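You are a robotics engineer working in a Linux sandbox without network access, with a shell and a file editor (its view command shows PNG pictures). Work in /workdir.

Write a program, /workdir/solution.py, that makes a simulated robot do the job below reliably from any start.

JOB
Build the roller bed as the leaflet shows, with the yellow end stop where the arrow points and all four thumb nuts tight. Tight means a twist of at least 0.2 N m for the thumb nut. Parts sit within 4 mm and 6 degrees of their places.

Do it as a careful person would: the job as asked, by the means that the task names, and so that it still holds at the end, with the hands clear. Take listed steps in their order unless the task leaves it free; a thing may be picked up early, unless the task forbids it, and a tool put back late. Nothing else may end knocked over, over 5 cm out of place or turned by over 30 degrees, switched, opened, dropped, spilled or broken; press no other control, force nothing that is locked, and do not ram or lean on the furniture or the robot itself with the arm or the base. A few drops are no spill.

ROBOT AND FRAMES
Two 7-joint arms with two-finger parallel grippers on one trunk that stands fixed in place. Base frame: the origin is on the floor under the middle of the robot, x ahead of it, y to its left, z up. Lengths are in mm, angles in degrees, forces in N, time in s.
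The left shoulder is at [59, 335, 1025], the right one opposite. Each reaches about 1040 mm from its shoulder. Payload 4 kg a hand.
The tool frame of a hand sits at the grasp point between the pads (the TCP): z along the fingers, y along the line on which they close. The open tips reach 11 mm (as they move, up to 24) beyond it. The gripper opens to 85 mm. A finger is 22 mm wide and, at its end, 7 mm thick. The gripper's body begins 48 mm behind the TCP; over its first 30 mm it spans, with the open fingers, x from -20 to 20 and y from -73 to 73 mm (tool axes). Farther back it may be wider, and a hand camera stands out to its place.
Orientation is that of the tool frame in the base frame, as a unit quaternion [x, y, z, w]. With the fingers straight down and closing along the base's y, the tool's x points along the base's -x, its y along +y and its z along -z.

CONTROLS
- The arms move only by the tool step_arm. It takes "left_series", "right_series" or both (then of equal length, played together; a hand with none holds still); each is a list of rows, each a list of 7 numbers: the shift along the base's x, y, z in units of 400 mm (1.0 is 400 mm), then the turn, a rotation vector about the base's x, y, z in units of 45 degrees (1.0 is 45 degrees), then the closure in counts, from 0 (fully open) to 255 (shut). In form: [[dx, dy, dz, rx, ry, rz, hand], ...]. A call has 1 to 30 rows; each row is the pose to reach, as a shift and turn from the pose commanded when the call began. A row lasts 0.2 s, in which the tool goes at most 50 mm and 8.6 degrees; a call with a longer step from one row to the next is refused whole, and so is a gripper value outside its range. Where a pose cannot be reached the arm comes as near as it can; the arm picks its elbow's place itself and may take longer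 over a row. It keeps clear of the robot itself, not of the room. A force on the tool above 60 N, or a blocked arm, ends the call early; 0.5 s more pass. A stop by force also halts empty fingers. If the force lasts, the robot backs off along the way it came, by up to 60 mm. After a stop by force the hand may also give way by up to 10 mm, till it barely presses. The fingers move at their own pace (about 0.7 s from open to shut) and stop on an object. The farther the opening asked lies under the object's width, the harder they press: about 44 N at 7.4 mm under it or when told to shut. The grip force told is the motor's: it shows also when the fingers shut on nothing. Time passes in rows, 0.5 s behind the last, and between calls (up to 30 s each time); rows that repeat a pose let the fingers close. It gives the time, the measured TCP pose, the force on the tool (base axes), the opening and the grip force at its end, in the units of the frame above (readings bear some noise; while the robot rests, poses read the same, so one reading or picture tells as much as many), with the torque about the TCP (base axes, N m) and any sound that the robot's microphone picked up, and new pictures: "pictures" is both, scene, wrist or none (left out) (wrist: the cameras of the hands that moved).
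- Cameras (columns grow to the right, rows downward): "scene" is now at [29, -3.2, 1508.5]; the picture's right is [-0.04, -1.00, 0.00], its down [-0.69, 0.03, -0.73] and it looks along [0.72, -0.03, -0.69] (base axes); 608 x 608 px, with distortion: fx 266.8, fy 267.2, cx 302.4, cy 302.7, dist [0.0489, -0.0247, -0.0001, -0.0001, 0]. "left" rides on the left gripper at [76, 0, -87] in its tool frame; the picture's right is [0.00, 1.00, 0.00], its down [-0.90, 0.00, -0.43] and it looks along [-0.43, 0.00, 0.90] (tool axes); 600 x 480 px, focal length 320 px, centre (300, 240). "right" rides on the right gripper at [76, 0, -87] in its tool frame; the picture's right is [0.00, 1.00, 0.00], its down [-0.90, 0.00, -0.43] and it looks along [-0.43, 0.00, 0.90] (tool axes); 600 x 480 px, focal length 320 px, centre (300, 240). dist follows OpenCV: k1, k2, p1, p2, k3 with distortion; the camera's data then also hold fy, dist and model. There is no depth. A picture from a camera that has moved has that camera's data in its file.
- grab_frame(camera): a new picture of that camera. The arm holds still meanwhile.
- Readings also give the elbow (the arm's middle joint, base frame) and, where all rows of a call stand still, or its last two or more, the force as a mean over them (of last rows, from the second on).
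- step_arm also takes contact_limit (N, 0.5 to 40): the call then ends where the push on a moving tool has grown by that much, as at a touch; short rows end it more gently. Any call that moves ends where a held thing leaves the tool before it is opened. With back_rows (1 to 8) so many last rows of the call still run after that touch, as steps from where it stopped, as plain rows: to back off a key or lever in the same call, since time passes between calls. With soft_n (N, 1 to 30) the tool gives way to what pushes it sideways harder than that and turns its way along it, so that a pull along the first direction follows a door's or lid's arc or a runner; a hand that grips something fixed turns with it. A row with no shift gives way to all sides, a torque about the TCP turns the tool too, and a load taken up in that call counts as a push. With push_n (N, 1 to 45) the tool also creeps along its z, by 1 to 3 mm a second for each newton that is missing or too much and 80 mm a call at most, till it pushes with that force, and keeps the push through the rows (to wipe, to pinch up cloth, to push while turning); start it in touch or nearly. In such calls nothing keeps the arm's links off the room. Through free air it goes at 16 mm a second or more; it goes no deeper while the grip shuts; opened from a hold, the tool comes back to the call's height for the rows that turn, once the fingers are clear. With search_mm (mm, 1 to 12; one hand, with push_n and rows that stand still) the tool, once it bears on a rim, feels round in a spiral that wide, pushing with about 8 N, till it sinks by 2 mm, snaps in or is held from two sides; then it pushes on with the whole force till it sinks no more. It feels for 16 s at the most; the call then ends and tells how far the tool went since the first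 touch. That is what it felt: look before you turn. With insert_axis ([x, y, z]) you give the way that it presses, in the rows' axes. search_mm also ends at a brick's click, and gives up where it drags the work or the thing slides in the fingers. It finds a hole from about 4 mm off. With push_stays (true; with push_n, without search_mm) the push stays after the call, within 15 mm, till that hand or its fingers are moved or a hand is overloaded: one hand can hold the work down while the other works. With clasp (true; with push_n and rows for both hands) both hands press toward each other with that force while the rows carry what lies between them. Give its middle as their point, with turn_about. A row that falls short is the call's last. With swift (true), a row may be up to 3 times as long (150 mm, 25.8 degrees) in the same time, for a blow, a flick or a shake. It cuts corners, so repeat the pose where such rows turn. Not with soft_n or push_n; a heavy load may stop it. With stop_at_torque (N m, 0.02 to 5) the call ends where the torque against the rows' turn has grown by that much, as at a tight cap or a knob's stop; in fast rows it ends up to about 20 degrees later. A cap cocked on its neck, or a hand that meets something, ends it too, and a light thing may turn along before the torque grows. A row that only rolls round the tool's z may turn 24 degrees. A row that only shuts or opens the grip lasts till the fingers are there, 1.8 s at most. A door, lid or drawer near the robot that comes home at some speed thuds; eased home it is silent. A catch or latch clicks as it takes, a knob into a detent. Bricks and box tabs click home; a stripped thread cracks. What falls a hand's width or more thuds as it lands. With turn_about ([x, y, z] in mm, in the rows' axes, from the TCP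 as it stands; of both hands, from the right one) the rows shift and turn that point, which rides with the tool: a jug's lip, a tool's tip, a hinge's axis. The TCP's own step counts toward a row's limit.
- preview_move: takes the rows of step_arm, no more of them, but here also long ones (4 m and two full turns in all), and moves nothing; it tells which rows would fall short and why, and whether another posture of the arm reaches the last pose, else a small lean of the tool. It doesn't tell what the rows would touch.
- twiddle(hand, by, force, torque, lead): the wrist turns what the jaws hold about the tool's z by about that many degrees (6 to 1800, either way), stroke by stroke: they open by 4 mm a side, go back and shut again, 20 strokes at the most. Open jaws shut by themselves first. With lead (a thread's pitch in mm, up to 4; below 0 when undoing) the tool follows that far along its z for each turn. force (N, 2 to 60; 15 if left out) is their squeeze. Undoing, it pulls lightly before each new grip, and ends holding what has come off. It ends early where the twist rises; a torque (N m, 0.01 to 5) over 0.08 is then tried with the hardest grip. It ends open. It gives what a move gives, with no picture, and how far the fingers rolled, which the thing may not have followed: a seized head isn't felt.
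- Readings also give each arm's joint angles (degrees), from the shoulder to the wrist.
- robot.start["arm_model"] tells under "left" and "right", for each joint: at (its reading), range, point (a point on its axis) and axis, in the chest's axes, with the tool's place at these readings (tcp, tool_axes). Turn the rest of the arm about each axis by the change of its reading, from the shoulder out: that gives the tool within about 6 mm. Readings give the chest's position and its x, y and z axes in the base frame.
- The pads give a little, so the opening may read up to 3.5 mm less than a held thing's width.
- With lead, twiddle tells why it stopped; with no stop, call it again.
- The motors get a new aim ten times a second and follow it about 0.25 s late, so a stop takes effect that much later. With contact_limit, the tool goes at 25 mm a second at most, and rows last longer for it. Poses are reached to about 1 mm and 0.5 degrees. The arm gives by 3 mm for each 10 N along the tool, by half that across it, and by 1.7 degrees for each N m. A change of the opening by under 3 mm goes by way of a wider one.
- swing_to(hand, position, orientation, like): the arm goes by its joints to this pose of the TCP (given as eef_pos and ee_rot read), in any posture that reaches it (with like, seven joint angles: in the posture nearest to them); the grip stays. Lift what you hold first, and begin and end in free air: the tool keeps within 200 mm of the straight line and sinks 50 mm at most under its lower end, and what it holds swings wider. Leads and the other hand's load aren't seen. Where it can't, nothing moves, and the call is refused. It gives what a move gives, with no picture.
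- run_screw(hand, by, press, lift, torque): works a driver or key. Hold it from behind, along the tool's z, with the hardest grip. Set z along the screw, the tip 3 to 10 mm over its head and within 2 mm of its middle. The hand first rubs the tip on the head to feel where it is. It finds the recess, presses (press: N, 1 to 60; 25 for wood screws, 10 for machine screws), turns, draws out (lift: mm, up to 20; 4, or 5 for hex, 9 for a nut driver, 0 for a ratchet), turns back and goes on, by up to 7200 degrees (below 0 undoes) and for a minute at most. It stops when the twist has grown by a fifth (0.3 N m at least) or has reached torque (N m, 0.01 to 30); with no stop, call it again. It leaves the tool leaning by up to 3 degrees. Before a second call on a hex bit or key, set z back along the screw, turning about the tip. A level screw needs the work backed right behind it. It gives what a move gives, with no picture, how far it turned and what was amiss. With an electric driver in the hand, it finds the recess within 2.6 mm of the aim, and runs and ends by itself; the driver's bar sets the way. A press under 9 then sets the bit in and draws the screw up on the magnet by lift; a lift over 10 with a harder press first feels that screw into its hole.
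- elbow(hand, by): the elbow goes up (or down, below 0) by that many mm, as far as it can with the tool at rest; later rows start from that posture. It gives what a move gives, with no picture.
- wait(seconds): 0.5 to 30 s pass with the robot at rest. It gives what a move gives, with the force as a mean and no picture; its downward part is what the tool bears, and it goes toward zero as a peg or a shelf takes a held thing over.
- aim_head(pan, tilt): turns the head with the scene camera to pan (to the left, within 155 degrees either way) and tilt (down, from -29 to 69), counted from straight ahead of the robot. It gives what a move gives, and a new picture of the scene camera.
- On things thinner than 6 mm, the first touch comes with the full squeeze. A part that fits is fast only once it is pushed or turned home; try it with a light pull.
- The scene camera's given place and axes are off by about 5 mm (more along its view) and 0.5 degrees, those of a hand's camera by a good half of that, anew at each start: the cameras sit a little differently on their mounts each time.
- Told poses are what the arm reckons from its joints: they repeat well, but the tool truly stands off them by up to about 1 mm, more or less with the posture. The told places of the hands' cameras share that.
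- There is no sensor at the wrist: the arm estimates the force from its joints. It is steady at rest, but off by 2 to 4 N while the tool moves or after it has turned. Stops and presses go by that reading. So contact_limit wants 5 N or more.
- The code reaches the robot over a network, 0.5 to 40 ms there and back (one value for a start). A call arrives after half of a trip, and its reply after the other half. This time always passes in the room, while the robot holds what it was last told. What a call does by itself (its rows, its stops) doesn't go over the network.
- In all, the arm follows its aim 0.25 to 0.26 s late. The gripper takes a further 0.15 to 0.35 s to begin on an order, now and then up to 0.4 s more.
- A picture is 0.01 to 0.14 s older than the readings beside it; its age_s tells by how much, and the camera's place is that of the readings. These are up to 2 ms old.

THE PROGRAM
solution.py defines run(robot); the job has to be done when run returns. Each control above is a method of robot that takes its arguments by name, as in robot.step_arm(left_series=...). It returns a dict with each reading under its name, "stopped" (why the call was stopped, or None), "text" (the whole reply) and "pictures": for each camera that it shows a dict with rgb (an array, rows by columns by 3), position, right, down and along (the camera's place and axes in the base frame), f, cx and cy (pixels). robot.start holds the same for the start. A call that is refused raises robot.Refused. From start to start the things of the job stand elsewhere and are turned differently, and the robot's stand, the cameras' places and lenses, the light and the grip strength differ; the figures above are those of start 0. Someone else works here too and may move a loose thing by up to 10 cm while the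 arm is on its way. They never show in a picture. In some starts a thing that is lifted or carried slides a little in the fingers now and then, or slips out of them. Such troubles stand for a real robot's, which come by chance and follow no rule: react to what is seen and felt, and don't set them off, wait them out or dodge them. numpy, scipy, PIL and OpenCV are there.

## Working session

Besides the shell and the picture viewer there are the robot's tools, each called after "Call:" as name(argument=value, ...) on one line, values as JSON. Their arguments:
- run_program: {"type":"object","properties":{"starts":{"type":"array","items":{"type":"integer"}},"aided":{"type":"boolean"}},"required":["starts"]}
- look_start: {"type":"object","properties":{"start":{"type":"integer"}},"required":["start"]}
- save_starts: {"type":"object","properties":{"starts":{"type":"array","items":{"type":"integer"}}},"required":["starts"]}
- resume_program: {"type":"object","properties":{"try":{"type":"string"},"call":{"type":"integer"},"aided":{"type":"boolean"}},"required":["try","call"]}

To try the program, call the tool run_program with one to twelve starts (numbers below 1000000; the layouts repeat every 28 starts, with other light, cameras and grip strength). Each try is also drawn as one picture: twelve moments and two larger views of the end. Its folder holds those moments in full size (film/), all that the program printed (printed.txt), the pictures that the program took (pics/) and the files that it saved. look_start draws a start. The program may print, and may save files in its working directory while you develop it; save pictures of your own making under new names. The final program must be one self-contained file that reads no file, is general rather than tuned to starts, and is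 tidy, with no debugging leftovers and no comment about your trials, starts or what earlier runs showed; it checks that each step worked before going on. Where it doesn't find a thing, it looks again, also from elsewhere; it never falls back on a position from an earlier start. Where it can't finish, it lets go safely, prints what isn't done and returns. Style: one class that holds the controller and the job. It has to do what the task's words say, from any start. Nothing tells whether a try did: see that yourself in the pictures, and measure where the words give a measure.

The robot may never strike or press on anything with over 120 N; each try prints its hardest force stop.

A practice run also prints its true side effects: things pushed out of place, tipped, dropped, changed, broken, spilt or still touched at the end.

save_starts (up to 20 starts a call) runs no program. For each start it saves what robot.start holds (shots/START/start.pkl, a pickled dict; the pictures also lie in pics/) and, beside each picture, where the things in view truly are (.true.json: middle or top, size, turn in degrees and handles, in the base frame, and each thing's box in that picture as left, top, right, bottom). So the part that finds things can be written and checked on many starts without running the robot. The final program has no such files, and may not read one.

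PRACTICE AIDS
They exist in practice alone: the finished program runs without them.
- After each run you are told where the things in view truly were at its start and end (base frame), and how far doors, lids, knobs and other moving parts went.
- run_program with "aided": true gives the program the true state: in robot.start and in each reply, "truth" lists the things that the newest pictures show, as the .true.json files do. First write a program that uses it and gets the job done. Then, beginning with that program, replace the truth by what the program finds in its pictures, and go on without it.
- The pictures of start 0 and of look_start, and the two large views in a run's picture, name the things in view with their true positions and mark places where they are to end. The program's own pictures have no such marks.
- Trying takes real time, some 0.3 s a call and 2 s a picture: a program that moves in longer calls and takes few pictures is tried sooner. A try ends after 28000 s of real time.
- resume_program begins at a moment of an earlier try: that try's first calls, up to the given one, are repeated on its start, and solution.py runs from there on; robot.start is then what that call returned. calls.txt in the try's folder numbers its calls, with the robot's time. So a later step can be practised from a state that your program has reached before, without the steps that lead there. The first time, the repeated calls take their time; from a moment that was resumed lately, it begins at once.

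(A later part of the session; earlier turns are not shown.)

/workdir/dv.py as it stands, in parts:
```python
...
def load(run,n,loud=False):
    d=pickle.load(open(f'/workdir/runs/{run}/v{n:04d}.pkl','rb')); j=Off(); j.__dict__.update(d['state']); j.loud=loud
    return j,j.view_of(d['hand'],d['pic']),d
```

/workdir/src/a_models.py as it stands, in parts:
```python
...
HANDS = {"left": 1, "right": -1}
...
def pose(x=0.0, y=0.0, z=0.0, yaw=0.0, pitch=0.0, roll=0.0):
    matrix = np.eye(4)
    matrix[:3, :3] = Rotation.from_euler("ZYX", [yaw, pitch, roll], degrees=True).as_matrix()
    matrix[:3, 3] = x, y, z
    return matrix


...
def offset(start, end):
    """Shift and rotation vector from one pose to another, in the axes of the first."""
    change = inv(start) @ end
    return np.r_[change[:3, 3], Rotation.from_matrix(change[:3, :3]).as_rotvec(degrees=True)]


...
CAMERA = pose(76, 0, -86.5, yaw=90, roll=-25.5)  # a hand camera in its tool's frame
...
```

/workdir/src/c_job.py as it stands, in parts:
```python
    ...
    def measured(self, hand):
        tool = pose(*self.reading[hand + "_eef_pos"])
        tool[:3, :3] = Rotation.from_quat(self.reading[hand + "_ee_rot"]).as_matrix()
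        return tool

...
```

```bash
cd /workdir && sed -n 1,420p src/c_job.py
```

```text
    # ------------------------------------------------------------ moving

    def measured(self, hand):
        tool = pose(*self.reading[hand + "_eef_pos"])
        tool[:3, :3] = Rotation.from_quat(self.reading[hand + "_ee_rot"]).as_matrix()
        return tool

    def row(self, hand, goal):
        start = self.aim[hand]
        turn = Rotation.from_matrix(goal[:3, :3] @ start[:3, :3].T).as_rotvec(degrees=True)
        closure = np.clip(255 * (1 - self.opening[hand] / 85.3), 0, 255)
        return np.r_[(goal - start)[:3, 3] / 400, turn / 45, closure].tolist()

    def follow(self, tracks, **stops):
        """Takes hands through lists of poses. Tells whether nothing stopped them."""
        for first in range(0, max(map(len, tracks.values())), 30):
            stretch = {hand: track[first:first + 30] for hand, track in tracks.items()}
            series = {hand + "_series": [self.row(hand, step) for step in stretch[hand]] for hand in tracks}
            self.reading = self.robot.step_arm(**series, **stops)
            for hand in tracks:
                self.aim[hand] = stretch[hand][-1]
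            self.note("move", hands=list(tracks))
            if self.reading["stopped"]:
                self.aim.update({hand: self.measured(hand) for hand in tracks})
            self.check_hold()
            if self.reading["stopped"]:
                return False
        return True

    def check_hold(self):
        for hand, part in self.held.items():
            if part and self.reading[hand + "_width"] < 0.5 * part.width:
                self.held[hand], self.parts = None, self.others(part)
                raise RuntimeError(f"the {part.name} slipped out of the fingers")

    def move(self, goals, pace=45.0, **stops):
        """Takes hands straight to their goals, pace mm a row at most."""
        starts = {hand: figures(self.aim[hand]) for hand in goals}
        ways = {hand: figures(goals[hand]) - starts[hand] for hand in goals}
        count = int(max(max(norm(way[:3]) / pace, norm(way[3:]) / 7.5) for way in ways.values())) + 1
        shares = np.minimum(np.arange(1, count + 2) / count, 1)
        return self.follow({hand: [pose(*starts[hand] + share * ways[hand]) for share in shares] for hand in goals},
                           **stops)

    def wiggle(self, hand, place, height, size):
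        """Lowers the held part to a height over a place, going to and fro so that holes find their studs."""
        goal, rows = self.over(hand, place, height), np.arange(1, 28)
        sway = size * np.c_[0.55 * np.sin(rows * 2 * np.pi / 13.5), np.sin(rows * 2 * np.pi / 4.5), 0 * rows]
        sway[:, 2] = (self.aim[hand][2, 3] - goal[2, 3]) * np.maximum(1 - rows / 20, 0)
        self.follow({hand: [pose(*place[:3, :3] @ step) @ goal for step in sway] + [goal] * 3})

    def glide(self, hand, goal):
        """A move through free air, where the arm should end as aimed."""
        for _ in range(2):
            if not self.move({hand: goal}, 35.0 if self.held[hand] else 45.0):
                raise RuntimeError(f"the {hand} hand was stopped: {self.reading['stopped']}")
            error = offset(goal, self.measured(hand))
            if norm(error[:3]) < 1.8 and norm(error[3:]) < 0.8:
                return
            self.aim[hand] = self.measured(hand)
            if norm(error[:3]) > 12:
                raise RuntimeError(f"the {hand} hand didn't get where it was sent")

    def obstacles(self, part):
        """Points on everything but this part."""
        return np.vstack([carry(other.pose, other.model.skin) for other in self.others(part)] + [[0, 0, TABLE]])

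    def safe_height(self, hand):
        """The lowest TCP height at which the hand and what it holds pass over everything."""
        part = self.held[hand]
        top = self.obstacles(part)[:, 2].max()
        if not part:
            return top + 50
        return top + 18 + self.aim[hand][2, 3] - carry(self.aim[hand] @ part.grip, part.model.skin)[:, 2].min()

    def travel(self, hand, goal):
        """Up, across and down; a held part is turned first and then carried along the middle of the table."""
        level, start = self.safe_height(hand), self.aim[hand]
        across = raised(goal, max(level - goal[2, 3], 0))
        route = [raised(start, max(level - start[2, 3], 0))]
        if self.held[hand] and abs(start[1, 3] - goal[1, 3]) > 60:
            lane = pose(max(LANE - goal[0, 3], 0)) @ across
            route += [pose(y=start[1, 3] - goal[1, 3]) @ lane, lane]
        for step in route + [across, goal]:
            if norm(offset(self.aim[hand], step)) > 0.5:
                self.glide(hand, step)

    def set_opening(self, hands, opening):
        self.opening.update(dict.fromkeys(hands, opening))
        self.reading = self.robot.step_arm(**{hand + "_series": [self.row(hand, self.aim[hand])] for hand in hands})
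        self.note("grip", hands=hands)

    @staticmethod
    def lookout(hand):
        """From here a hand's camera sees its half of the table."""
        return tool_pose(530, 270 * HANDS[hand] - 20, TABLE + 370, lean=27)

    def unfold(self, hand):
        """Swings an arm to its lookout, with the elbow up and the wrist mid-range."""
        goal = self.lookout(hand)
        self.reading = self.robot.swing_to(hand=hand, position=goal[:3, 3].tolist(), like=[5, 10, 0, 90, 0, 55, 0],
                                           orientation=Rotation.from_matrix(goal[:3, :3]).as_quat().tolist())
        self.aim[hand] = self.measured(hand) if self.reading["stopped"] else goal

    def make_way(self, hand):
        """Parks the other arm to the side."""
        other, = HANDS.keys() - {hand}
        parked = tool_pose(520, 430 * HANDS[other], TABLE + 260, lean=10)
        if norm(offset(self.aim[other], parked)) > 10:
            self.travel(other, parked)

    # ------------------------------------------------------------ choosing hand and grasp

    @staticmethod
    def stretch(hand, tool):
        """From the shoulder to the wrist."""
        return tool[:3, 3] - WRIST * tool[:3, 2] - SHOULDER * [1, HANDS[hand], 1]

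    def strain(self, hand, tool):
        """How awkward a pose is for an arm; from 1000 on it is out of the question."""
        stretch = self.stretch(hand, tool)
        length, outward = norm(stretch), heading(tool) * HANDS[hand]
        if length > FULL_REACH or abs(outward) > 125 or tool[1, 3] * HANDS[hand] < -180:
            return 1000.0
        slope = np.arcsin(stretch[2] / length) - np.arccos((length ** 2 + FOREARM ** 2 - UPPER_ARM ** 2) / (2 * length * FOREARM))
        forearm = np.r_[np.cos(slope) * stretch[:2] / norm(stretch[:2]), np.sin(slope)]
        wrist_bend = np.degrees(np.arccos(forearm @ tool[:3, 2]))
        return (max(length - EASY_REACH, 0) + 2 * max(25 - wrist_bend, 0) + max(outward - 45, 0)
                + 0.01 * length + 0.05 * abs(outward))

    def ways(self, parts, grasps, places):
        """For each hand, grasp and part (all of one kind), the easiest of the places to bring it to."""
        turns = [pose(yaw=yaw) for yaw in KINDS[parts[0].name].turns]
        goals = [(index, place @ turn) for index, place in enumerate(places) for turn in turns]
        for hand, grasp in product(HANDS, grasps):
            strains = [self.strain(hand, raised(goal @ grasp.pose, 50)) for _, goal in goals]
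            index, goal = goals[np.argmin(strains)]
            for part, turn in product(parts, turns):
                start = part.pose @ turn
                cost = grasp.dislike + min(strains) + self.strain(hand, raised(start @ grasp.pose, 0.7 * LOOK))
                yield SimpleNamespace(hand=hand, grasp=grasp, part=part, start=start, index=index, goal=goal, cost=cost)

    def crowding(self, part, tool, width):
        """How much the open gripper lacks room among the things round a part."""
        points = carry(inv(tool), self.obstacles(part))
        points = points[norm(points, axis=1) < 200]
        return 25 * max(4 - distances(points, gripper_solids(width + 16)).min(initial=4), 0)

    def easiest(self, ways):
        """The way with the least strain on the arm and the most room for the fingers."""
        best, least = None, 1000.0
        for way in sorted(ways, key=lambda way: way.cost):
            for sway in way.grasp.sways:
                cost = way.cost + 2 * abs(sway)
                if cost < least:
                    cost += self.crowding(way.part, way.start @ way.grasp.pose @ pose(y=sway), way.grasp.width)
                if cost < least:
                    best, least, way.sway = way, cost, sway
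        if not best:
            raise RuntimeError("a part is out of the hands' reach")
        self.note("plan", best.part.name, best.hand, round(least), best.sway, figures(best.start @ best.grasp.pose).round(), figures(best.goal @ best.grasp.pose).round())
        return best

    # ------------------------------------------------------------ taking and placing

    def sight(self, hand, part):
        """Makes sure by a close picture that a part lies where it is thought to."""
        view, expected = self.look(hand), part.pose
        if part is self.base:
            return self.track_base(view)
        if self.measure(view, part, LYING):
            self.mind_notches(view, part)
            if abs(offset(expected, part.pose)[5]) < 90:
                return
        self.parts = self.others(part)
        raise RuntimeError(f"the {part.name} isn't where it was")

    def take_hold(self, way):
        """Looks at a part from above, and closes the fingers on it."""
        hand, part, width = way.hand, way.part, way.grasp.width
        grasp = way.grasp.pose @ pose(y=way.sway)
        part.pose = way.start
        self.make_way(hand)
        self.opening[hand] = 60.0
        self.travel(hand, raised(part.pose @ grasp, LOOK))
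        self.sight(hand, part)
        self.opening[hand] = width + 16.0
        self.glide(hand, raised(part.pose @ grasp, 35))
        self.sight(hand, part)
        self.move({hand: part.pose @ grasp}, 5.0, contact_limit=14)
        if norm(offset(part.pose @ grasp, self.aim[hand])[:3]) > 4:
            raise RuntimeError(f"the fingers met something on their way to the {part.name}")
        self.set_opening([hand], 0.0)
        if not -3.5 < self.reading[hand + "_width"] - width < 2:
            raise RuntimeError(f"the fingers didn't close on the {part.name}")

    def pick(self, way):
        self.take_hold(way)
        part = self.held[way.hand] = way.part
        part.grip, part.width = inv(way.grasp.pose), way.grasp.width
        self.vacated.append((part.name, part.pose))

    def measure_held(self, view, hand):
        part = self.held[hand]
        if not self.measure(view, part, HELD, (12, 8, 5, 3, 2, 2), [view.tool @ slide @ part.grip for slide in SLIDES[1:]]):
            raise RuntimeError(f"the {part.name} isn't in the fingers as it was taken")
        part.grip = inv(view.tool) @ part.pose

    def misfit(self, part, slot):
        """How far the two ends of a part are from where a slot has them, in the slot's axes."""
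        ends = np.outer(SIGNS, [part.model.edges[:, 0].max(), 0, 0])
        return carry(inv(self.base.pose @ slot) @ part.pose, ends) - ends

    def inspect(self, hand, slot):
        """Measures the held part and the base in one picture, and gives the misfit."""
        view = self.look(hand)
        self.measure_held(view, hand)
        self.track_base(view)
        self.note("misfit", self.misfit(self.held[hand], slot).round(2).ravel(), self.reading[hand + "_contact_force"])
        return self.misfit(self.held[hand], slot)

    def over(self, hand, place, height):
        """The tool pose that has the held part so high over a place."""
        return raised(place, height) @ inv(self.held[hand].grip)

    def guided(self, hand, slot):
        """The place that the studs lead the held part to."""
        now = self.held[hand].pose
        return pose(*now[:2, 3], TABLE + slot[2, 3], heading(now))

    def line_up(self, hand, slot):
        """Brings the held part right over its slot."""
        hover = KINDS[self.held[hand].name].hover
        for _ in range(4):
            self.glide(hand, self.over(hand, self.base.pose @ slot, hover))
            if abs(self.inspect(hand, slot) - [0, 0, hover]).max() < 3:
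                return
        raise RuntimeError(f"the {self.held[hand].name} doesn't keep still in the fingers")

    def pass_ledges(self, hand, slot, place, ledges, size):
        """Works the held part down past the heights at which its holes may catch. Tells whether it went."""
        self.move({hand: self.over(hand, place, max(ledges) + 1)}, 3.0)
        self.wiggle(hand, place, min(ledges) - 4.5, size)
        return self.inspect(hand, slot)[:, 2].max() < min(ledges) - 1.8

    def thread_on(self, hand, slot, size):
        """Lowers a rail, keeper or stop onto its two studs, and a rail on past the ends of their threads."""
        tips = [z for _, y, z in carry(inv(slot), STUDS) if abs(y) < 1]
        if not self.pass_ledges(hand, slot, self.base.pose @ slot, tips, size):
            return False
        if min(tips) > RAIL and not any(self.pass_ledges(hand, slot, self.guided(hand, slot), [RAIL], size)
                                        for size in (2.5, 3.5, 3, 4.5)):
            return False
        self.move({hand: self.over(hand, self.guided(hand, slot), 0.3)}, 4.0, contact_limit=14)
        self.inspect(hand, slot)
        return True

    def lay_in(self, hand, slot):
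        """Lowers a roller into its notches."""
        self.move({hand: self.over(hand, self.base.pose @ slot, 0.3)}, 4.0, contact_limit=14)
        return self.inspect(hand, slot)[:, 2].max() < 4.5

    def start_nut(self, hand, slot, size):
        """Sets a nut on its stud; if it stays on the tip, the hand feels round for the stud."""
        self.move({hand: self.over(hand, self.base.pose @ slot, 4)})
        self.wiggle(hand, self.base.pose @ slot, -0.5, size / 2)
        if self.inspect(hand, slot)[:, 2].mean() < 1.5:
            return True
        self.follow({hand: [self.aim[hand]] * 3}, push_n=10, search_mm=4, insert_axis=[0, 0, -1])
        self.aim[hand] = self.measured(hand)
        return self.inspect(hand, slot)[:, 2].mean() < 1.5

    def lower(self, hand, slot, size):
        """Lowers the held part into its slot. Tells whether it is ready to be let go."""
        name = self.held[hand].name
        if name == "roller":
            return self.lay_in(hand, slot)
        return self.start_nut(hand, slot, size) if name == "nut" else self.thread_on(hand, slot, size)

    def release(self, hand):
        part, self.held[hand] = self.held[hand], None
        self.set_opening([hand], part.width + 8.0)
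        self.glide(hand, raised(self.aim[hand], 40))

    def seat(self, hand, slot):
        part = self.held[hand]
        hover = KINDS[part.name].hover
        above = self.over(hand, self.base.pose @ slot, hover)
        self.travel(hand, raised(above, max(self.safe_height(hand) - above[2, 3], 0)))
        self.inspect(hand, slot)
        for size in (2, 3, 4, 2.5):
            self.line_up(hand, slot)
            if self.lower(hand, slot, size):
                return self.release(hand)
            self.move({hand: raised(self.aim[hand], hover - self.misfit(part, slot)[:, 2].min())}, 6.0)
        raise RuntimeError(f"the {part.name} doesn't go into its place")

    def check_seated(self, hand, part, slot):
        """Looks whether a part that has been let go sits in its slot."""
        self.opening[hand] = 60.0
        self.glide(hand, raised(self.aim[hand], 50))
        view = self.look(hand)
        part.pose = self.base.pose @ slot
        self.track_base(view)
        part.pose = self.base.pose @ slot
        if not self.measure(view, part, np.array([3, 3, 3, 0.3, 1, 1])) or abs(self.misfit(part, slot)).max() > 3.5:
            self.parts = self.others(part)
            raise RuntimeError(f"the {part.name} isn't seen to sit in its place")
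        self.note("seated", self.misfit(part, slot).round(2).ravel())

    def finish(self, part, index):
        """Takes a part that sits in an open slot as a piece of the base; a nut is tightened first."""
        slot, edges = self.open_slots[part.name][index], part.model.edges
        if part.name == "nut":
            slot = raised(slot, -NUT_RUN)
            self.tighten(part, slot)
        edges = np.c_[carry(slot, edges[:, :3]), edges[:, 3:6] @ slot[:3, :3].T, edges[:, 6]]
        self.base.model = shape([self.base.model.edges, edges], [*self.base.model.solids, *part.model.solids @ inv(slot)])
        self.parts = self.others(part)
        self.seated.append((part.name, slot))
        del self.open_slots[part.name][index]

    # ------------------------------------------------------------ tightening

    @staticmethod
    def on_nut(nut, yaw):
        return tool_pose(*nut.pose[:2, 3], nut.pose[2, 3] + 8 + fingertip(NUT), yaw)

    def stroke(self, hand, nut):
        """Turns a nut by one stroke with a light grip, and goes back with open fingers."""
        yaws = np.linspace(STROKE / 2, -STROKE / 2, 8)
        self.opening[hand] = NUT - 2.5
        self.follow({hand: [raised(self.on_nut(nut, yaw), (yaw - yaws[0]) / 360 * PITCH) for yaw in yaws]})
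        nut.pose = raised(nut.pose, -STROKE / 360 * PITCH)
        self.opening[hand] = NUT + 7.0
        self.follow({hand: [self.on_nut(nut, yaw) for yaw in yaws[::-1]]})

    def twist(self, hand, nut):
        """Turns a nut on in small steps with the hardest grip, and gives the greatest twist that it bore."""
        self.set_opening([hand], 0.0)
        twists = [0.0]
        for yaw in np.arange(STROKE / 2 - 6, -STROKE / 4, -6):
            self.follow({hand: [self.on_nut(nut, yaw)] * 2})
            twists.append(self.reading[hand + "_wrist_torque"][2] - WRIST_FRICTION)
            if twists[-1] >= FIRM:
                break
        self.note("twists", np.round(twists, 2), self.reading[hand + "_grasp_force"])
        self.set_opening([hand], NUT + 7.0)
        return max(twists)

    def tighten(self, nut, seat):
        """Runs a nut that rests on its stud down to its seat, and on till it is tight."""
        hand = min(HANDS, key=lambda hand: norm(self.stretch(hand, self.on_nut(nut, 0))))
        self.make_way(hand)
        self.opening[hand], twist = NUT + 9.0, 0.0
        for _ in range(4):
            self.travel(hand, raised(self.on_nut(nut, STROKE / 2), 35))
            view = self.look(hand)
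            self.track_base(view)
            if not self.measure(view, nut, np.array([3, 3, 4, 0.1, 0.1, 0.1])):
                raise RuntimeError("a nut isn't on its stud any more")
            gap = self.misfit(nut, seat)[:, 2].mean()
            self.note("gap", round(gap, 2), round(twist, 2))
            if twist >= TIGHT + 0.02 and gap < 2:
                return
            if not self.move({hand: self.on_nut(nut, STROKE / 2)}, 5.0, contact_limit=14):
                raise RuntimeError("the fingers met something on their way to a nut")
            for _ in range(round(gap / PITCH * 360 / STROKE) + 1):
                self.stroke(hand, nut)
            twist = self.twist(hand, nut)
        raise RuntimeError("a nut doesn't get tight")

    def install(self, name):
        """Brings one part of a kind to an open slot; rollers fill the bed from its middle."""
        slots = self.open_slots[name]
        if name == "roller":
            slots.sort(key=lambda slot: abs(slot[0, 3]))
            slots = [slot for slot in slots if abs(slot[0, 3]) == abs(slots[0][0, 3])]
        way = self.easiest(self.ways(self.loose(name), KINDS[name].upright.grasps, [self.base.pose @ slot for slot in slots]))
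        slot = inv(self.base.pose) @ way.goal
        self.pick(way)
        self.seat(way.hand, slot)
        self.check_seated(way.hand, way.part, slot)
        self.finish(way.part, way.index)

    def free_places(self, part, keep_free=NOWHERE):
        """Places where parts have lain, and which have room for this one."""
        solids = np.vstack([keep_free] + [other.model.solids @ inv(other.pose) for other in self.others(part)])
        places = [pose(*place[:2, 3], TABLE, heading(place)) @ pose(x, y)
                  for (_, place), x, y in product(self.vacated, (0, 50, -50), (0, 12, -12))]
        room = [distances(carry(place, part.model.skin), solids).min() for place in places]
        return [place for place, gap in zip(places, room) if gap >= min(max(room), 25)]

    def put_down(self, hand, place):
        part = self.held[hand]
        self.travel(hand, self.over(hand, place, 20))
        self.measure_held(self.look(hand), hand)
        self.move({hand: self.over(hand, place, -0.5)}, 4.0, contact_limit=10)
        part.pose = place
        self.release(hand)

    def set_aside(self, part, keep_free):
        way = self.easiest(self.ways([part], KINDS[part.name].upright.grasps, self.free_places(part, keep_free)))
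        self.pick(way)
        self.put_down(way.hand, way.goal)

    # ------------------------------------------------------------ bringing the far studs within reach

    def stud_reach(self, base_pose):
        """How far an arm must stretch to work upright over the worst stud."""
        studs = carry(base_pose, STUDS + [0, 0, 45])
        return max(min(norm(self.stretch(hand, tool_pose(*stud))) for hand in HANDS) for stud in studs)

    def plan_slide(self):
        """The shortest slide of the base that brings all studs within reach, and the parts that are in its way."""
        now, options = self.base.pose, []
        skew = heading(now) % 180 - 90
        for aside, share in product((0, 12, -12, 25, -25), (0.5, 1)):
            goal = pose(0, aside) @ now @ pose(yaw=-share * skew)
```

```bash
cd /workdir && sed -n 421,900p src/c_job.py; cat src/dev.py src/script.py
```

```text
            while self.stud_reach(goal) > EASY_REACH + 5:
                goal = pose(-3) @ goal
            swept = np.vstack([KINDS["base"].model.solids @ inv(now @ nudge(done * offset(now, goal)))
                               for done in (0.25, 0.5, 0.75, 1)])
            gaps = [(distances(carry(part.pose, part.model.skin), swept).min(), part)
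                    for part in self.others(self.base)]
            cost = norm((goal - now)[:2, 3]) + sum(150 if gap < 6 else 2 * max(20 - gap, 0) for gap, _ in gaps)
            options.append((cost, goal, swept, [part for gap, part in gaps if gap < 6]))
        return min(options, key=lambda option: option[0])[1:]

    def slide_base(self):
        """Draws the base toward the robot by a rail that sits on it."""
        goal, swept, in_the_way = self.plan_slide()
        self.note("slide", self.base.pose[:3, 3].round(), goal[:3, 3].round(), round(heading(goal)), [p.name for p in in_the_way])
        for part in in_the_way:
            self.set_aside(part, swept)
        handles = [SimpleNamespace(**{**vars(grasp), "pose": slot @ grasp.pose})
                   for name, slot in self.seated if name == "rail" for grasp in KINDS[name].upright.grasps]
        way = self.easiest(self.ways([self.base], handles, [goal]))
        hand, grasp = way.hand, way.grasp.pose
        self.take_hold(way)
        self.move({hand: pose(-3) @ goal @ grasp}, 5.0)
        slid = self.measured(hand) @ inv(grasp)
        self.base.pose = pose(*slid[:2, 3], TABLE, heading(slid))
        self.move({hand: self.base.pose @ grasp}, 5.0)
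        self.set_opening([hand], way.grasp.width + 16)
        self.glide(hand, raised(self.aim[hand], 90))
        self.track_base(self.look(hand))

    # ------------------------------------------------------------ the job

    def prepare(self):
        for hand in HANDS:
            self.unfold(hand)
        self.reading = self.robot.wait(seconds=0.5)
        self.calibrate(self.survey())


import pickle, traceback, os, time
np.set_printoptions(precision=2, suppress=True, linewidth=200)
class Counter:
    def __init__(s, robot, n=0): s.r = robot; s.n = n; s.start = robot.start; s.Refused = robot.Refused; s.last = None
    def __getattr__(s, k):
        f = getattr(s.r, k)
        def g(**a):
            s.n += 1; s.last = f(**a)
            if k in ('twiddle',): LOG.write(f'{s.n} {k} {a} -> {[l for l in s.last["text"].split(chr(10)) if not l.startswith(("left_","right_","chest","head"))]} {[q for q in s.last if not q.startswith(("left_","right_"))]}\n')
            return s.last
        return g
class Dev(RollerBedBuilder):
    def note(s, *a, hands=(), view=None, part=None):
        l = s.reading; x = ''
        for h in hands:
            x += f" | {h[0]} {figures(s.aim[h]).round(1)[:5]} e{(figures(s.measured(h))-figures(s.aim[h])).round(1)} F{l[h+'_contact_force']} T{l[h+'_wrist_torque']} w{l[h+'_width']} J{[round(j) for j in l[h+'_joint angles']]}"
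        if hands and l['stopped']: x += ' STOP ' + str(l['stopped'])
        if hands and 'sound' in l['text'].lower(): x += ' SOUND ' + ' '.join(t for t in l['text'].split('\n') if 'sound' in t.lower())
        LOG.write(f"{s.robot.n} t{l['clock']:.0f} " + ' '.join(map(str, a)) + x + '\n'); LOG.flush()
        if view is not None: s.shots.setdefault(view.n, []).append(pickle.dumps((part.name, part.pose, a)))
    def look(s, hand):
        v = super().look(hand); v.n = s.robot.n
        pic = s.robot.last['pictures'][hand]
        pickle.dump(dict(pic=pic, hand=hand, truth=s.robot.last.get('truth'), state=s.state()), open(f'v{v.n:04d}.pkl', 'wb'))
        return v
    def state(s): return {k: v for k, v in s.__dict__.items() if k not in ('robot', 'shots')} | {'reading': {k: v for k, v in s.reading.items() if k != 'pictures'}}
    def truth(s, name, near):
        t = [t for t in s.robot.last.get('truth', []) if name in t['name']]
        if t:
            t = min(t, key=lambda t: norm(np.array(t['centre']) - near[:3, 3])); s.note('TRUTH', t['centre'], t['yaw'], t['tilt'], t['foot_top_z'])
    def checkpoint(s, name):
        s.note('CHECKPOINT', name); pickle.dump(s.state(), open(f'c{s.robot.n:04d}.pkl', 'wb'))
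def run(robot):
    global LOG
    LOG = open('log.txt', 'w'); t0 = time.time()
    j = Dev(Counter(robot)); j.shots = {}; j.run_name = None
    for name, call in RESUME:
        state = pickle.load(open(f'/workdir/runs/{name}/c{call:04d}.pkl', 'rb'))
        if abs(state['reading']['clock'] - robot.start['clock']) < 3 and norm(np.subtract(state['reading']['left_eef_pos'], robot.start.get('left_eef_pos', state['reading']['left_eef_pos']))) < 2:
            j.__dict__.update(state); j.robot.n = call; j.run_name = name
    try: script(j)
    except Exception: LOG.write(traceback.format_exc()); print(traceback.format_exc()[-300:])
    LOG.write(f'real {time.time()-t0:.0f}\n'); LOG.close()
RESUME=[]
TIGHTEN=True
def dump(j,tag):
    for h in HANDS:
        if j.held[h]: j.note('STILL HELD'); j.held[h]=None; j.opening[h]=60; j.set_opening([h],60)
        j.travel(h,raised(j.aim[h],max(0,900-j.aim[h][2,3])))
    j.opening=dict.fromkeys(HANDS,85.); j.move({h:j.lookout(h) for h in HANDS})
    views=[]; seen=[]
    for h in HANDS:
        views.append(j.look(h)); seen+=[t for t in j.robot.last['truth'] if t not in seen]
    N={'roller bed base':'base','notched rail':'rail','keeper strip':'keeper','roller':'roller','end stop':'stop','thumb nut':'nut'}
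    for t in seen:
        if t['name'] in N and not any(norm(q.pose[:2,3]-t['centre'][:2])<4 for q in j.parts if q.name==N[t['name']]):
            s=inv(j.base.pose)@pose(*t['centre'])
            if not any(norm((s-q)[:2,3])<4 and t['tilt']<6 for q in KINDS[N[t['name']]].slots): j.note('ODD',t); print('ODD',t['name'],t['centre'],t['yaw'],t['tilt'],t['foot_top_z'])
    for part in list(j.parts):
        if not any([j.measure(v,part,LYING) for v in views]) and part is not j.base: j.parts=j.others(part)
    j.survey()
def script(j):
    if not TIGHTEN: Dev.tighten=lambda *a:None
    j.prepare(); j.checkpoint('prepared'); slid=False; n=0
    for name in ('rail','roller','keeper','stop','nut'):
        while j.open_slots[name]:
            try:
                if not j.loose(name): j.note('SKIP',name); j.open_slots[name].pop(); continue
                if name=='rail' and len(j.open_slots[name])==1 and not slid:
                    j.slide_base(); slid=True; j.checkpoint('slid')
                j.install(name); j.checkpoint(name)
            except RuntimeError as e:
                j.note('SETBACK',e); print(j.robot.n,e); j.checkpoint('setback'); dump(j,name); n+=1
                if n>=2: return
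```

```bash
cd /workdir && ls runs | tail -20; cat lg; cat dv.py; cat show.py; grep -n CHECKPOINT runs/020_start*/log.txt | cut -c1-100; ls runs/020_start1/*.pkl | grep /c
```

```text
018_start1
018_start10
018_start11
018_start12
018_start13
018_start2
018_start3
018_start4
018_start5
018_start6
018_start7
018_start9
019_start1
019_start2
019_start3
019_start4
020_start1
020_start3
020_start4
020_start5
#!/bin/bash
# lg run from to [pattern]
awk -v a=$2 -v b=$3 '$1+0>=a && $1+0<=b && $2 ~ /^t/' runs/$1/log.txt | grep -v -e search -e notches | grep -E "${4:-.}" | sed -E 's/ J\[[^]]*\]//g; s/ T\[[^]]*\]//g; s/  */ /g; s/\[ /[/g; s/stopped in row/row/; s/; the commanded pose is now the measured one//' | cut -c1-${W:-170}
import pickle,sys,time
exec(open('/workdir/src/a_models.py').read()); exec(open('/workdir/src/b_vision.py').read()+open('/workdir/src/c_job.py').read())
from vis import L
from lay import things
np.set_printoptions(precision=2,suppress=True,linewidth=160)
NAMES={'roller bed base':'base','notched rail':'rail','keeper strip':'keeper','roller':'roller','end stop':'stop','thumb nut':'nut'}
def draw(job,view,parts,scale=2,grip=True):
    im=cv2.resize((np.clip(view.image,0,1)*255).astype(np.uint8)[:,:,::-1],None,fx=scale,fy=scale,interpolation=cv2.INTER_CUBIC)
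    for part in parts:
        e=job.visible_edges(view,part)
        if len(e)<1: continue
        m=job.match(view,part,e,2)
        eye=(inv(part.pose)@view.pose@view.mount.pose)[:3,3]
        uv=job.pixels(view,carry(part.pose,outline(e,eye)))
        for q,o,c in zip(uv,m.miss,m.clear):
            cv2.circle(im,tuple((((q+.5)*scale-.5)*16).astype(int)),16,(0,255,0) if c>.3 and abs(o)<.7 else (0,200,255) if c>.3 and abs(o)<1.2 else (0,0,255),-1,cv2.LINE_AA,4)
    return im
class Off(RollerBedBuilder):
    def __init__(s): pass
    def note(s,*a,**k):
        if s.loud: print(*a)
def load(run,n,loud=False):
    d=pickle.load(open(f'/workdir/runs/{run}/v{n:04d}.pkl','rb')); j=Off(); j.__dict__.update(d['state']); j.loud=loud
    return j,j.view_of(d['hand'],d['pic']),d
from dv import *
# show.py cols scale run:n ...
ims=[]; cols=int(sys.argv[1]); sc=float(sys.argv[2])
for a in sys.argv[3:]:
    if ':' in a: run,a=a.split(':')
    j,v,d=load(run,int(a)); h=d['hand']
    if j.held[h]: j.fit([v],[(j.held[h],HELD)],(12,8,5,3,2,2))
    if j.base: j.fit([v],[(j.base,LYING)])
    im=draw(j,v,j.parts,sc); cv2.putText(im,f'{run} {a}',(4,20),0,.6,(0,255,0)); ims.append(im)
while len(ims)%cols: ims.append(ims[0]*0)
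cv2.imwrite('pics/m.png',np.vstack([np.hstack(ims[i:i+cols]) for i in range(0,len(ims),cols)]))
runs/020_start1/log.txt:48:11 t36 CHECKPOINT prepared
runs/020_start1/log.txt:190:97 t218 CHECKPOINT rail
runs/020_start1/log.txt:222:125 t256 CHECKPOINT slid
runs/020_start1/log.txt:262:149 t294 CHECKPOINT rail
runs/020_start1/log.txt:291:168 t321 CHECKPOINT roller
runs/020_start1/log.txt:320:187 t349 CHECKPOINT roller
runs/020_start1/log.txt:349:206 t377 CHECKPOINT roller
runs/020_start1/log.txt:378:225 t404 CHECKPOINT roller
runs/020_start1/log.txt:407:244 t432 CHECKPOINT roller
runs/020_start1/log.txt:436:263 t459 CHECKPOINT roller
runs/020_start1/log.txt:470:285 t490 CHECKPOINT keeper
runs/020_start1/log.txt:476:288 t496 CHECKPOINT setback
runs/020_start1/log.txt:526:316 t534 CHECKPOINT keeper
runs/020_start1/log.txt:560:338 t564 CHECKPOINT stop
runs/020_start1/log.txt:657:421 t734 CHECKPOINT setback
runs/020_start3/log.txt:48:11 t35 CHECKPOINT prepared
runs/020_start3/log.txt:90:37 t76 CHECKPOINT rail
runs/020_start3/log.txt:102:45 t86 CHECKPOINT setback
runs/020_start4/log.txt:48:11 t36 CHECKPOINT prepared
runs/020_start4/log.txt:90:37 t77 CHECKPOINT rail
runs/020_start4/log.txt:121:64 t115 CHECKPOINT slid
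runs/020_start4/log.txt:161:88 t153 CHECKPOINT rail
runs/020_start4/log.txt:190:107 t178 CHECKPOINT roller
runs/020_start4/log.txt:219:126 t206 CHECKPOINT roller
runs/020_start4/log.txt:248:145 t232 CHECKPOINT roller
runs/020_start4/log.txt:277:164 t260 CHECKPOINT roller
runs/020_start4/log.txt:282:166 t264 CHECKPOINT setback
runs/020_start4/log.txt:309:174 t273 CHECKPOINT setback
runs/020_start5/log.txt:48:11 t36 CHECKPOINT prepared
runs/020_start5/log.txt:61:19 t48 CHECKPOINT setback
runs/020_start1/c0011.pkl
runs/020_start1/c0097.pkl
runs/020_start1/c0125.pkl
runs/020_start1/c0149.pkl
runs/020_start1/c0168.pkl
runs/020_start1/c0187.pkl
runs/020_start1/c0206.pkl
runs/020_start1/c0225.pkl
runs/020_start1/c0244.pkl
runs/020_start1/c0263.pkl
runs/020_start1/c0285.pkl
runs/020_start1/c0288.pkl
runs/020_start1/c0316.pkl
runs/020_start1/c0338.pkl
runs/020_start1/c0421.pkl
```

```bash
cd /workdir && W=170 ./lg 020_start1 20 75
```

```text
20 t51 move | l [650. 178.4 841.9 -92.7 -15. ] e[0.2 0.4 -0.1 0.1 -0.3 -0. ] F[-0.8, -2.1, -2.9] w20.1
21 t54 move | l [650. -18.9 841.9 -92.7 -15. ] e[0. 0.4 0.1 -0.1 -0.1 0.2] F[0.7, -1.1, -3.1] w20.1
22 t56 move | l [630.2 -18.9 841.9 -92.7 -15. ] e[-0.2 -0.5 -0.5 -0. 0.1 0. ] F[0.1, 0.1, -2.4] w20.1
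23 t56 measure rail 0.92 0 [-0.15 0.31 0.02 -0.02 0.08 -0.09]
23 t56 base 90 [1. 0.9] [0.09 0.51 -0.1 -0.01 0. -0.01]
23 t56 misfit [0.77 -1.07 56.35 0.77 -0.01 56.5 ] [0.1, 0.1, -2.4]
24 t57 move | l [630.4 -19.2 834.8 -92.6 -15.1] e[0. -0.2 -0.1 -0.1 0.1 0. ] F[0.8, 0.9, -2.5] w20.1
25 t57 measure rail 0.9 0 [-0.01 -0. 0.02 -0.01 0.03 -0. ]
25 t57 base 83 [1. 0.9] [0.1 0.06 -0.09 -0.01 -0. 0.03]
25 t57 misfit [0.97 -0.76 49.51 0.97 0.29 49.69] [0.8, 0.9, -2.5]
26 t58 move | l [630.4 -19.3 830.8 -92.6 -15.1] e[-0.1 -0.1 0.1 -0.1 0.1 0. ] F[-1.4, -1.1, -1.2] w20.1
27 t64 move | l [630.4 -19.3 821.3 -92.6 -15.1] e[0.5 0.1 -0.5 0.1 0.2 -0. ] F[-0.6, 3.3, -1.8] w20.1
28 t64 measure rail 0.92 0 [0.03 0.01 -0.05 -0. -0.26 -0.02]
28 t64 base 68 [1. 0.9] [0.15 -0.06 -0.17 -0.01 -0. -0. ]
28 t64 misfit [0.72 0.41 36.38 0.72 0.47 35.12] [-0.6, 3.3, -1.8]
29 t66 move | l [630.7 -20.3 813.9 -92.6 -14.8] e[0.3 0.9 -0.3 -0. 0.1 -0.1] F[-0.3, 2.4, -0.2] w20.1
30 t72 move | l [630.7 -20.3 808.4 -92.6 -14.8] e[0.8 0.9 4.9 -0.1 -0. 0.1] F[0.9, 3.1, 6.3] w20.1
31 t72 measure rail 0.92 0 [0.02 -0.05 -0.01 -0. -0.09 0.02]
31 t72 base 61 [1. 0.9] [-0.27 0.41 -0.07 -0. 0. 0. ]
31 t72 misfit [0.68 0.6 28.8 0.68 0.87 28.24] [0.9, 3.1, 6.3]
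32 t74 move | l [631.5 -20. 814. -92.6 -14.8] e[-0.1 0.6 -0.3 0. -0. -0.2] F[0.9, 3.2, -1.2] w20.1
33 t80 move | l [631.5 -20. 808.5 -92.6 -14.8] e[-0.2 0.6 5.2 -0. -0. -0. ] F[-3.3, 3.3, 6.9] w20.1
34 t80 measure rail 0.92 0 [-0.01 0.02 0. -0.01 0.02 -0.02]
34 t80 base 61 [1. 0.9] [0.08 -0.22 -0.06 -0. -0. -0.01]
34 t80 misfit [0.74 0.59 28.87 0.74 1. 28.04] [-3.3, 3.3, 6.9]
35 t81 move | l [631.3 -20.2 814. -92.6 -14.8] e[0.1 0.8 -0.3 0. -0. -0.2] F[-1.2, 2.4, -1.9] w20.1
36 t88 move | l [631.3 -20.2 808.5 -92.6 -14.8] e[0.1 0.8 5.2 0. -0. -0. ] F[-3.1, 4.3, 9.7] w20.1
37 t88 measure rail 0.93 0 [-0.02 -0.01 0.08 -0.01 0.04 0.04]
37 t88 base 61 [1. 0.9] [-0. 0.07 -0.01 -0. -0. 0.01]
37 t88 misfit [0.72 0.62 28.71 0.72 0.99 28.32] [-3.1, 4.3, 9.7]
38 t89 move | l [631.4 -20.2 813.9 -92.6 -14.8] e[0. 0.8 -0.2 0. 0. -0.2] F[-0.5, 2.5, 1.3] w20.1
39 t96 move | l [631.4 -20.2 808.4 -92.6 -14.8] e[-0.4 0.7 5.2 0. 0. -0.2] F[-3.9, 4.5, 6.0] w20.1
40 t96 measure rail 0.93 0 [0.01 -0.01 -0.02 -0.01 -0.12 -0.03]
40 t96 base 60 [1. 0.9] [-0.09 -0.1 -0.07 -0. -0. 0.02]
40 t96 misfit [0.79 0.11 28.94 0.79 0.69 27.69] [-3.9, 4.5, 6.0]
41 t97 move | l [631.4 -20.2 830.7 -92.6 -14.8] e[-0.5 0.5 -0.7 0. 0.3 -0.2] F[2.4, 1.9, -3.8] w20.1
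42 t98 move | l [630.5 -19.4 834.8 -92.5 -14.7] e[0.2 -0.6 -0.1 -0.1 -0.1 -0. ] F[0.0, -0.4, -3.6] w20.1
43 t98 measure rail 0.93 0 [0.02 0.01 0.01 -0.01 -0.06 -0.02]
43 t98 base 83 [1. 0.9] [-0.01 -0.2 -0.09 -0.01 -0. -0.01]
43 t98 misfit [1.26 -0.35 50.43 1.26 0.59 48.85] [0.0, -0.4, -3.6]
44 t99 move | l [630.3 -19.4 830.8 -92.5 -14.6] e[0.5 -0.4 -0.2 -0.1 -0.2 -0.2] F[0.7, 0.4, -1.1] w20.1
45 t106 move | l [630.3 -19.4 821.3 -92.5 -14.6] e[-0.6 -0.2 -0. 0.1 0.2 -0.1] F[-0.7, 0.8, -1.4] w20.1
46 t106 measure rail 0.91 0 [0.04 0. -0.05 -0. -0.18 -0.03]
46 t106 base 66 [1. 0.9] [0.2 0.29 -0.09 -0.01 -0. 0.02]
46 t106 misfit [0.63 -0.97 36.46 0.64 -0.34 35.66] [-0.7, 0.8, -1.4]
47 t107 move | l [629.9 -20.3 814. -92.6 -14.5] e[0.2 0.8 0.2 0.1 -0. -0.1] F[-1.6, 2.4, -1.7] w20.1
48 t114 move | l [629.9 -20.3 808.5 -92.6 -14.5] e[1.1 0.7 4.7 0.1 -0.2 0.1] F[-1.8, 4.5, 6.2] w20.1
49 t114 measure rail 0.88 0 [-0.03 -0.01 0.04 -0. 0.12 0.01]
49 t114 base 61 [1. 0.9] [-0.04 0.01 -0.04 -0. 0. -0.02]
49 t114 misfit [0.69 0.36 28.68 0.69 0.61 28.14] [-1.8, 4.5, 6.2]
50 t115 move | l [631. -20.3 813.9 -92.6 -14.6] e[0.1 0.7 -0.7 0.1 -0.1 -0.1] F[-0.7, 2.6, -0.7] w20.1
51 t122 move | l [631. -20.3 808.4 -92.6 -14.6] e[0.4 0.7 4.8 0. 0.1 -0.1] F[-1.0, 4.2, 7.2] w20.1
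52 t122 measure rail 0.89 0 [0.01 -0. 0. -0. -0.04 0.01]
52 t122 base 61 [1. 0.9] [0.02 -0.14 -0.04 -0. -0. -0. ]
52 t122 misfit [0.68 0.58 28.54 0.68 1.03 28.19] [-1.0, 4.2, 7.2]
53 t123 move | l [631.2 -20.3 813.9 -92.6 -14.5] e[0.2 0.7 -0.7 0.1 0.1 -0.1] F[1.5, 3.5, -1.6] w20.1
54 t129 move | l [631.2 -20.3 808.4 -92.6 -14.5] e[0.3 0.6 4.8 -0. 0.1 -0.1] F[-1.0, 3.3, 7.4] w20.1
55 t129 measure rail 0.92 0 [-0.02 -0.01 0.11 -0. -0.02 0.03]
55 t129 base 61 [1. 0.9] [0.07 0.01 -0.03 -0. 0. 0.01]
55 t129 misfit [0.66 0.56 28.67 0.67 1.06 28.25] [-1.0, 3.3, 7.4]
56 t131 move | l [631.3 -20.4 813.8 -92.6 -14.5] e[0.2 0.7 -0.6 0. 0. -0.1] F[0.5, 1.8, -1.3] w20.1
57 t137 move | l [631.3 -20.4 808.3 -92.6 -14.5] e[-0.6 0.7 4.9 0.1 -0. -0.2] F[-4.9, 3.0, 10.5] w20.1
58 t137 measure rail 0.91 0 [-0.07 0. 0.09 -0.01 0.12 -0.01]
58 t137 base 60 [1. 0.9] [-0.16 0.01 -0.09 -0. -0. -0. ]
58 t137 misfit [0.64 -0.08 28.26 0.64 0.24 28.58] [-4.9, 3.0, 10.5]
59 t139 move | l [631.3 -20.4 830. -92.6 -14.5] e[0.4 0.1 -0.3 0. 0.2 -0.3] F[-0.5, 1.4, -2.4] w20.1
60 t140 move | l [630.5 -19.6 834.6 -92.5 -14.6] e[-0.2 -0.4 -0. 0.1 0. -0.1] F[0.3, 0.0, -1.3] w20.1
61 t140 measure rail 0.94 0 [0.02 0.01 0.01 -0.01 -0.05 -0.03]
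61 t140 base 83 [1. 0.9] [0.19 0.11 -0.08 -0.01 -0. -0.01]
61 t140 misfit [1.04 -0.42 49.82 1.04 0.03 49.5 ] [0.3, 0.0, -1.3]
62 t141 move | l [630.6 -19.8 830.6 -92.5 -14.6] e[-0.1 -0.2 -0.1 -0. 0.1 -0.1] F[-1.1, 0.9, -2.6] w20.1
63 t148 move | l [630.6 -19.8 821.1 -92.5 -14.6] e[0.1 -0. -0.6 -0. 0.1 -0.1] F[-0.4, 0.8, -1.5] w20.1
64 t148 measure rail 0.93 0 [0.06 0.01 -0.07 -0. -0.15 -0.03]
64 t148 base 66 [1. 0.9] [0.09 -0.21 -0.14 -0.01 -0.01 0.03]
64 t148 misfit [0.58 -0.14 35.97 0.58 0.48 35.54] [-0.4, 0.8, -1.5]
65 t149 move | l [630.5 -20.5 813.8 -92.6 -14.4] e[0.8 0.8 0.2 0. -0. -0.1] F[-0.3, 3.1, -2.8] w20.1
66 t155 move | l [630.5 -20.5 808.3 -92.6 -14.4] e[0.7 0.8 5.3 -0.1 -0. 0.1] F[-0.4, 2.7, 6.6] w20.1
67 t155 measure rail 0.95 0 [-0.06 -0.02 0.06 -0.01 0.17 0.05]
67 t155 base 61 [1. 0.9] [-0.27 -0.09 -0.18 -0. 0. -0.01]
67 t155 misfit [0.68 0.48 28.48 0.68 0.93 28.52] [-0.4, 2.7, 6.6]
68 t157 move | l [631. -20.3 813.7 -92.6 -14.6] e[0.4 0.6 -0.1 0.1 0.1 -0.2] F[0.5, 2.5, -0.8] w20.1
69 t163 move | l [631. -20.3 808.2 -92.6 -14.6] e[0.4 0.6 5.3 -0. 0.1 -0.1] F[-1.5, 3.6, 8.0] w20.1
70 t163 measure rail 0.93 0 [-0.05 0. 0.17 -0. 0.11 0.02]
70 t163 base 61 [1. 0.9] [-0.02 0.1 -0.25 -0. 0. 0.01]
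70 t163 misfit [0.69 0.55 28.39 0.69 0.96 28.84] [-1.5, 3.6, 8.0]
71 t164 move | l [631.1 -20.3 813.5 -92.6 -14.7] e[0.3 0.6 -0. 0.1 0.3 -0.1] F[0.0, 2.4, 1.0] w20.1
72 t171 move | l [631.1 -20.3 808. -92.6 -14.7] e[0.3 0.5 5.5 -0. 0.2 -0.1] F[-2.2, 4.8, 5.1] w20.1
73 t171 measure rail 0.94 0 [-0.02 0. 0. -0. 0.05 -0.01]
73 t171 base 61 [1. 0.9] [-0.01 -0.06 -0.15 -0.01 -0. -0. ]
73 t171 misfit [0.69 0.45 28.15 0.7 1.11 28.86] [-2.2, 4.8, 5.1]
74 t172 move | l [631.1 -20.3 813.5 -92.6 -14.8] e[0.3 0.5 -0. 0. 0.3 -0.1] F[0.2, 3.3, -1.5] w20.1
75 t179 move | l [631.1 -20.3 808. -92.6 -14.8] e[-0.9 0.6 5.2 0. 0.1 -0. ] F[-1.8, 4.4, 8.2] w20.1
```

```bash
cd /workdir && cat > t15.py <<'E'
from dv import *
for run,ns in (('020_start1',(23,25,28,31,43,61)),('020_start3',(23,25,28)),('020_start4',(23,25,28))):
    for n in ns:
        try: j,v,d=load(run,n)
        except Exception as e: print(run,n,'-'); continue
        print(run,n,offset(j.measured(d['hand']),v.tool), 'mount',offset(np.eye(4),v.mount.pose), d['pic'].get('age_s'))
import pickle,glob
for f in sorted(glob.glob('shots/*/start.pkl'))[:12]:
    s=pickle.load(open(f,'rb'))
    for h in HANDS:
        t=pose(*s[h+'_eef_pos']); t[:3,:3]=Rotation.from_quat(s[h+'_ee_rot']).as_matrix()
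        p=s['pictures'][h]; c=pose(*p['position']); c[:3,:3]=Rotation.from_matrix(np.c_[p['right'],p['down'],p['along']]).as_matrix()
        print(f,h,offset(CAMERA,inv(t)@c),p['f'],p['cx'],p['cy'])
E
python3 t15.py
```

```text
020_start1 23 [ 0.46  0.12  0.29 -0.11  0.08  0.06] mount [ 1.72  0.58 -4.68 -0.01 -0.06  0.05] 0.034
020_start1 25 [ 0.77  0.18  0.5  -0.07  0.11  0.03] mount [ 1.72  0.58 -4.68 -0.01 -0.06  0.05] 0.044
020_start1 28 [ 0.86  0.1   0.53 -0.02  0.12  0.09] mount [ 1.72  0.58 -4.68 -0.01 -0.06  0.05] 0.015
020_start1 31 [ 0.59  0.02  0.05  0.03 -0.01  0.01] mount [ 1.72  0.58 -4.68 -0.01 -0.06  0.05] 0.033
020_start1 43 [ 0.41  0.21  0.37 -0.1   0.13  0.04] mount [ 1.72  0.58 -4.68 -0.01 -0.06  0.05] 0.026
020_start1 61 [ 0.67 -0.17  0.48 -0.07  0.01  0.11] mount [ 1.72  0.58 -4.68 -0.01 -0.06  0.05] 0.018
020_start3 23 [ 0.07  0.18  0.46 -0.1   0.03  0.07] mount [ 2.64  0.76 -2.75 -0.18 -0.25 -0.11] 0.039
020_start3 25 [ 0.17  0.38  0.24 -0.09  0.   -0.01] mount [ 2.64  0.76 -2.75 -0.18 -0.25 -0.11] 0.049
020_start3 28 [ 0.08  0.44  0.39 -0.07 -0.03 -0.06] mount [ 2.64  0.76 -2.75 -0.18 -0.25 -0.11] 0.048
020_start4 23 [-0.08  0.09  0.32 -0.05 -0.07 -0.02] mount [-1.29 -2.59 -2.67 -0.18  0.14  0.05] 0.029
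020_start4 25 [-0.06 -0.01  0.1  -0.05 -0.09 -0.01] mount [-1.29 -2.59 -2.67 -0.18  0.14  0.05] 0.026
020_start4 28 [-0.02  0.21  0.26 -0.06 -0.04 -0.08] mount [-1.29 -2.59 -2.67 -0.18  0.14  0.05] 0.023
shots/0/start.pkl left [-0.13 -0.36 -0.01  0.12  0.09  0.04] 319.5 300.0 240.0
shots/0/start.pkl right [-0.2  -0.59 -0.62  0.08  0.12  0.02] 319.5 300.0 240.0
shots/1/start.pkl left [-0.3  -0.49  0.1   0.04 -0.07  0.01] 319.5 300.0 240.0
shots/1/start.pkl right [-0.13 -0.72 -0.34  0.07 -0.08 -0.01] 319.5 300.0 240.0
shots/10/start.pkl left [ 0.17 -0.26  0.32  0.03 -0.03 -0.1 ] 319.5 300.0 240.0
shots/10/start.pkl right [-0.4   0.18  0.03  0.03 -0.02 -0.06] 319.5 300.0 240.0
shots/11/start.pkl left [ 0.1  -0.58  0.06  0.04  0.05  0.04] 319.5 300.0 240.0
shots/11/start.pkl right [-0.4  -0.05 -0.13 -0.02  0.04  0.09] 319.5 300.0 240.0
shots/12/start.pkl left [-0.1  -0.76 -0.03 -0.01 -0.09  0.15] 319.5 300.0 240.0
shots/12/start.pkl right [ 0.67 -0.64 -0.42  0.05  0.    0.09] 319.5 300.0 240.0
shots/13/start.pkl left [ 0.1  -0.67  0.01 -0.11  0.03 -0.12] 319.5 300.0 240.0
shots/13/start.pkl right [ 0.37 -0.18 -0.31 -0.13  0.02 -0.11] 319.5 300.0 240.0
shots/14/start.pkl left [-0.23 -0.71  0.1  -0.04  0.13 -0.03] 319.5 300.0 240.0
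shots/14/start.pkl right [ 0.53 -0.23 -0.22 -0.04  0.07 -0.02] 319.5 300.0 240.0
shots/15/start.pkl left [-0.3  -0.67  0.01 -0.04  0.05 -0.05] 319.5 300.0 240.0
shots/15/start.pkl right [-0.5  -0.81 -0.39 -0.06  0.05  0.02] 319.5 300.0 240.0
shots/16/start.pkl left [ 0.02 -0.8   0.12  0.05 -0.06 -0.06] 319.5 300.0 240.0
shots/16/start.pkl right [ 0.7  -0.18 -0.31  0.03 -0.03  0.03] 319.5 300.0 240.0
shots/17/start.pkl left [ 0.35 -0.31  0.41 -0.05 -0.03  0.05] 319.5 300.0 240.0
shots/17/start.pkl right [0.3  0.63 0.24 0.03 0.01 0.05] 319.5 300.0 240.0
shots/18/start.pkl left [ 0.02 -0.18 -0.09 -0.01 -0.03 -0.01] 319.5 300.0 240.0
shots/18/start.pkl right [-0.67 -0.32 -0.32 -0.02  0.03  0.04] 319.5 300.0 240.0
shots/19/start.pkl left [ 0.2  -0.31  0.18  0.09  0.15 -0.06] 319.5 300.0 240.0
shots/19/start.pkl right [ 0.05  0.72  0.12  0.08  0.04 -0.04] 319.5 300.0 240.0
```

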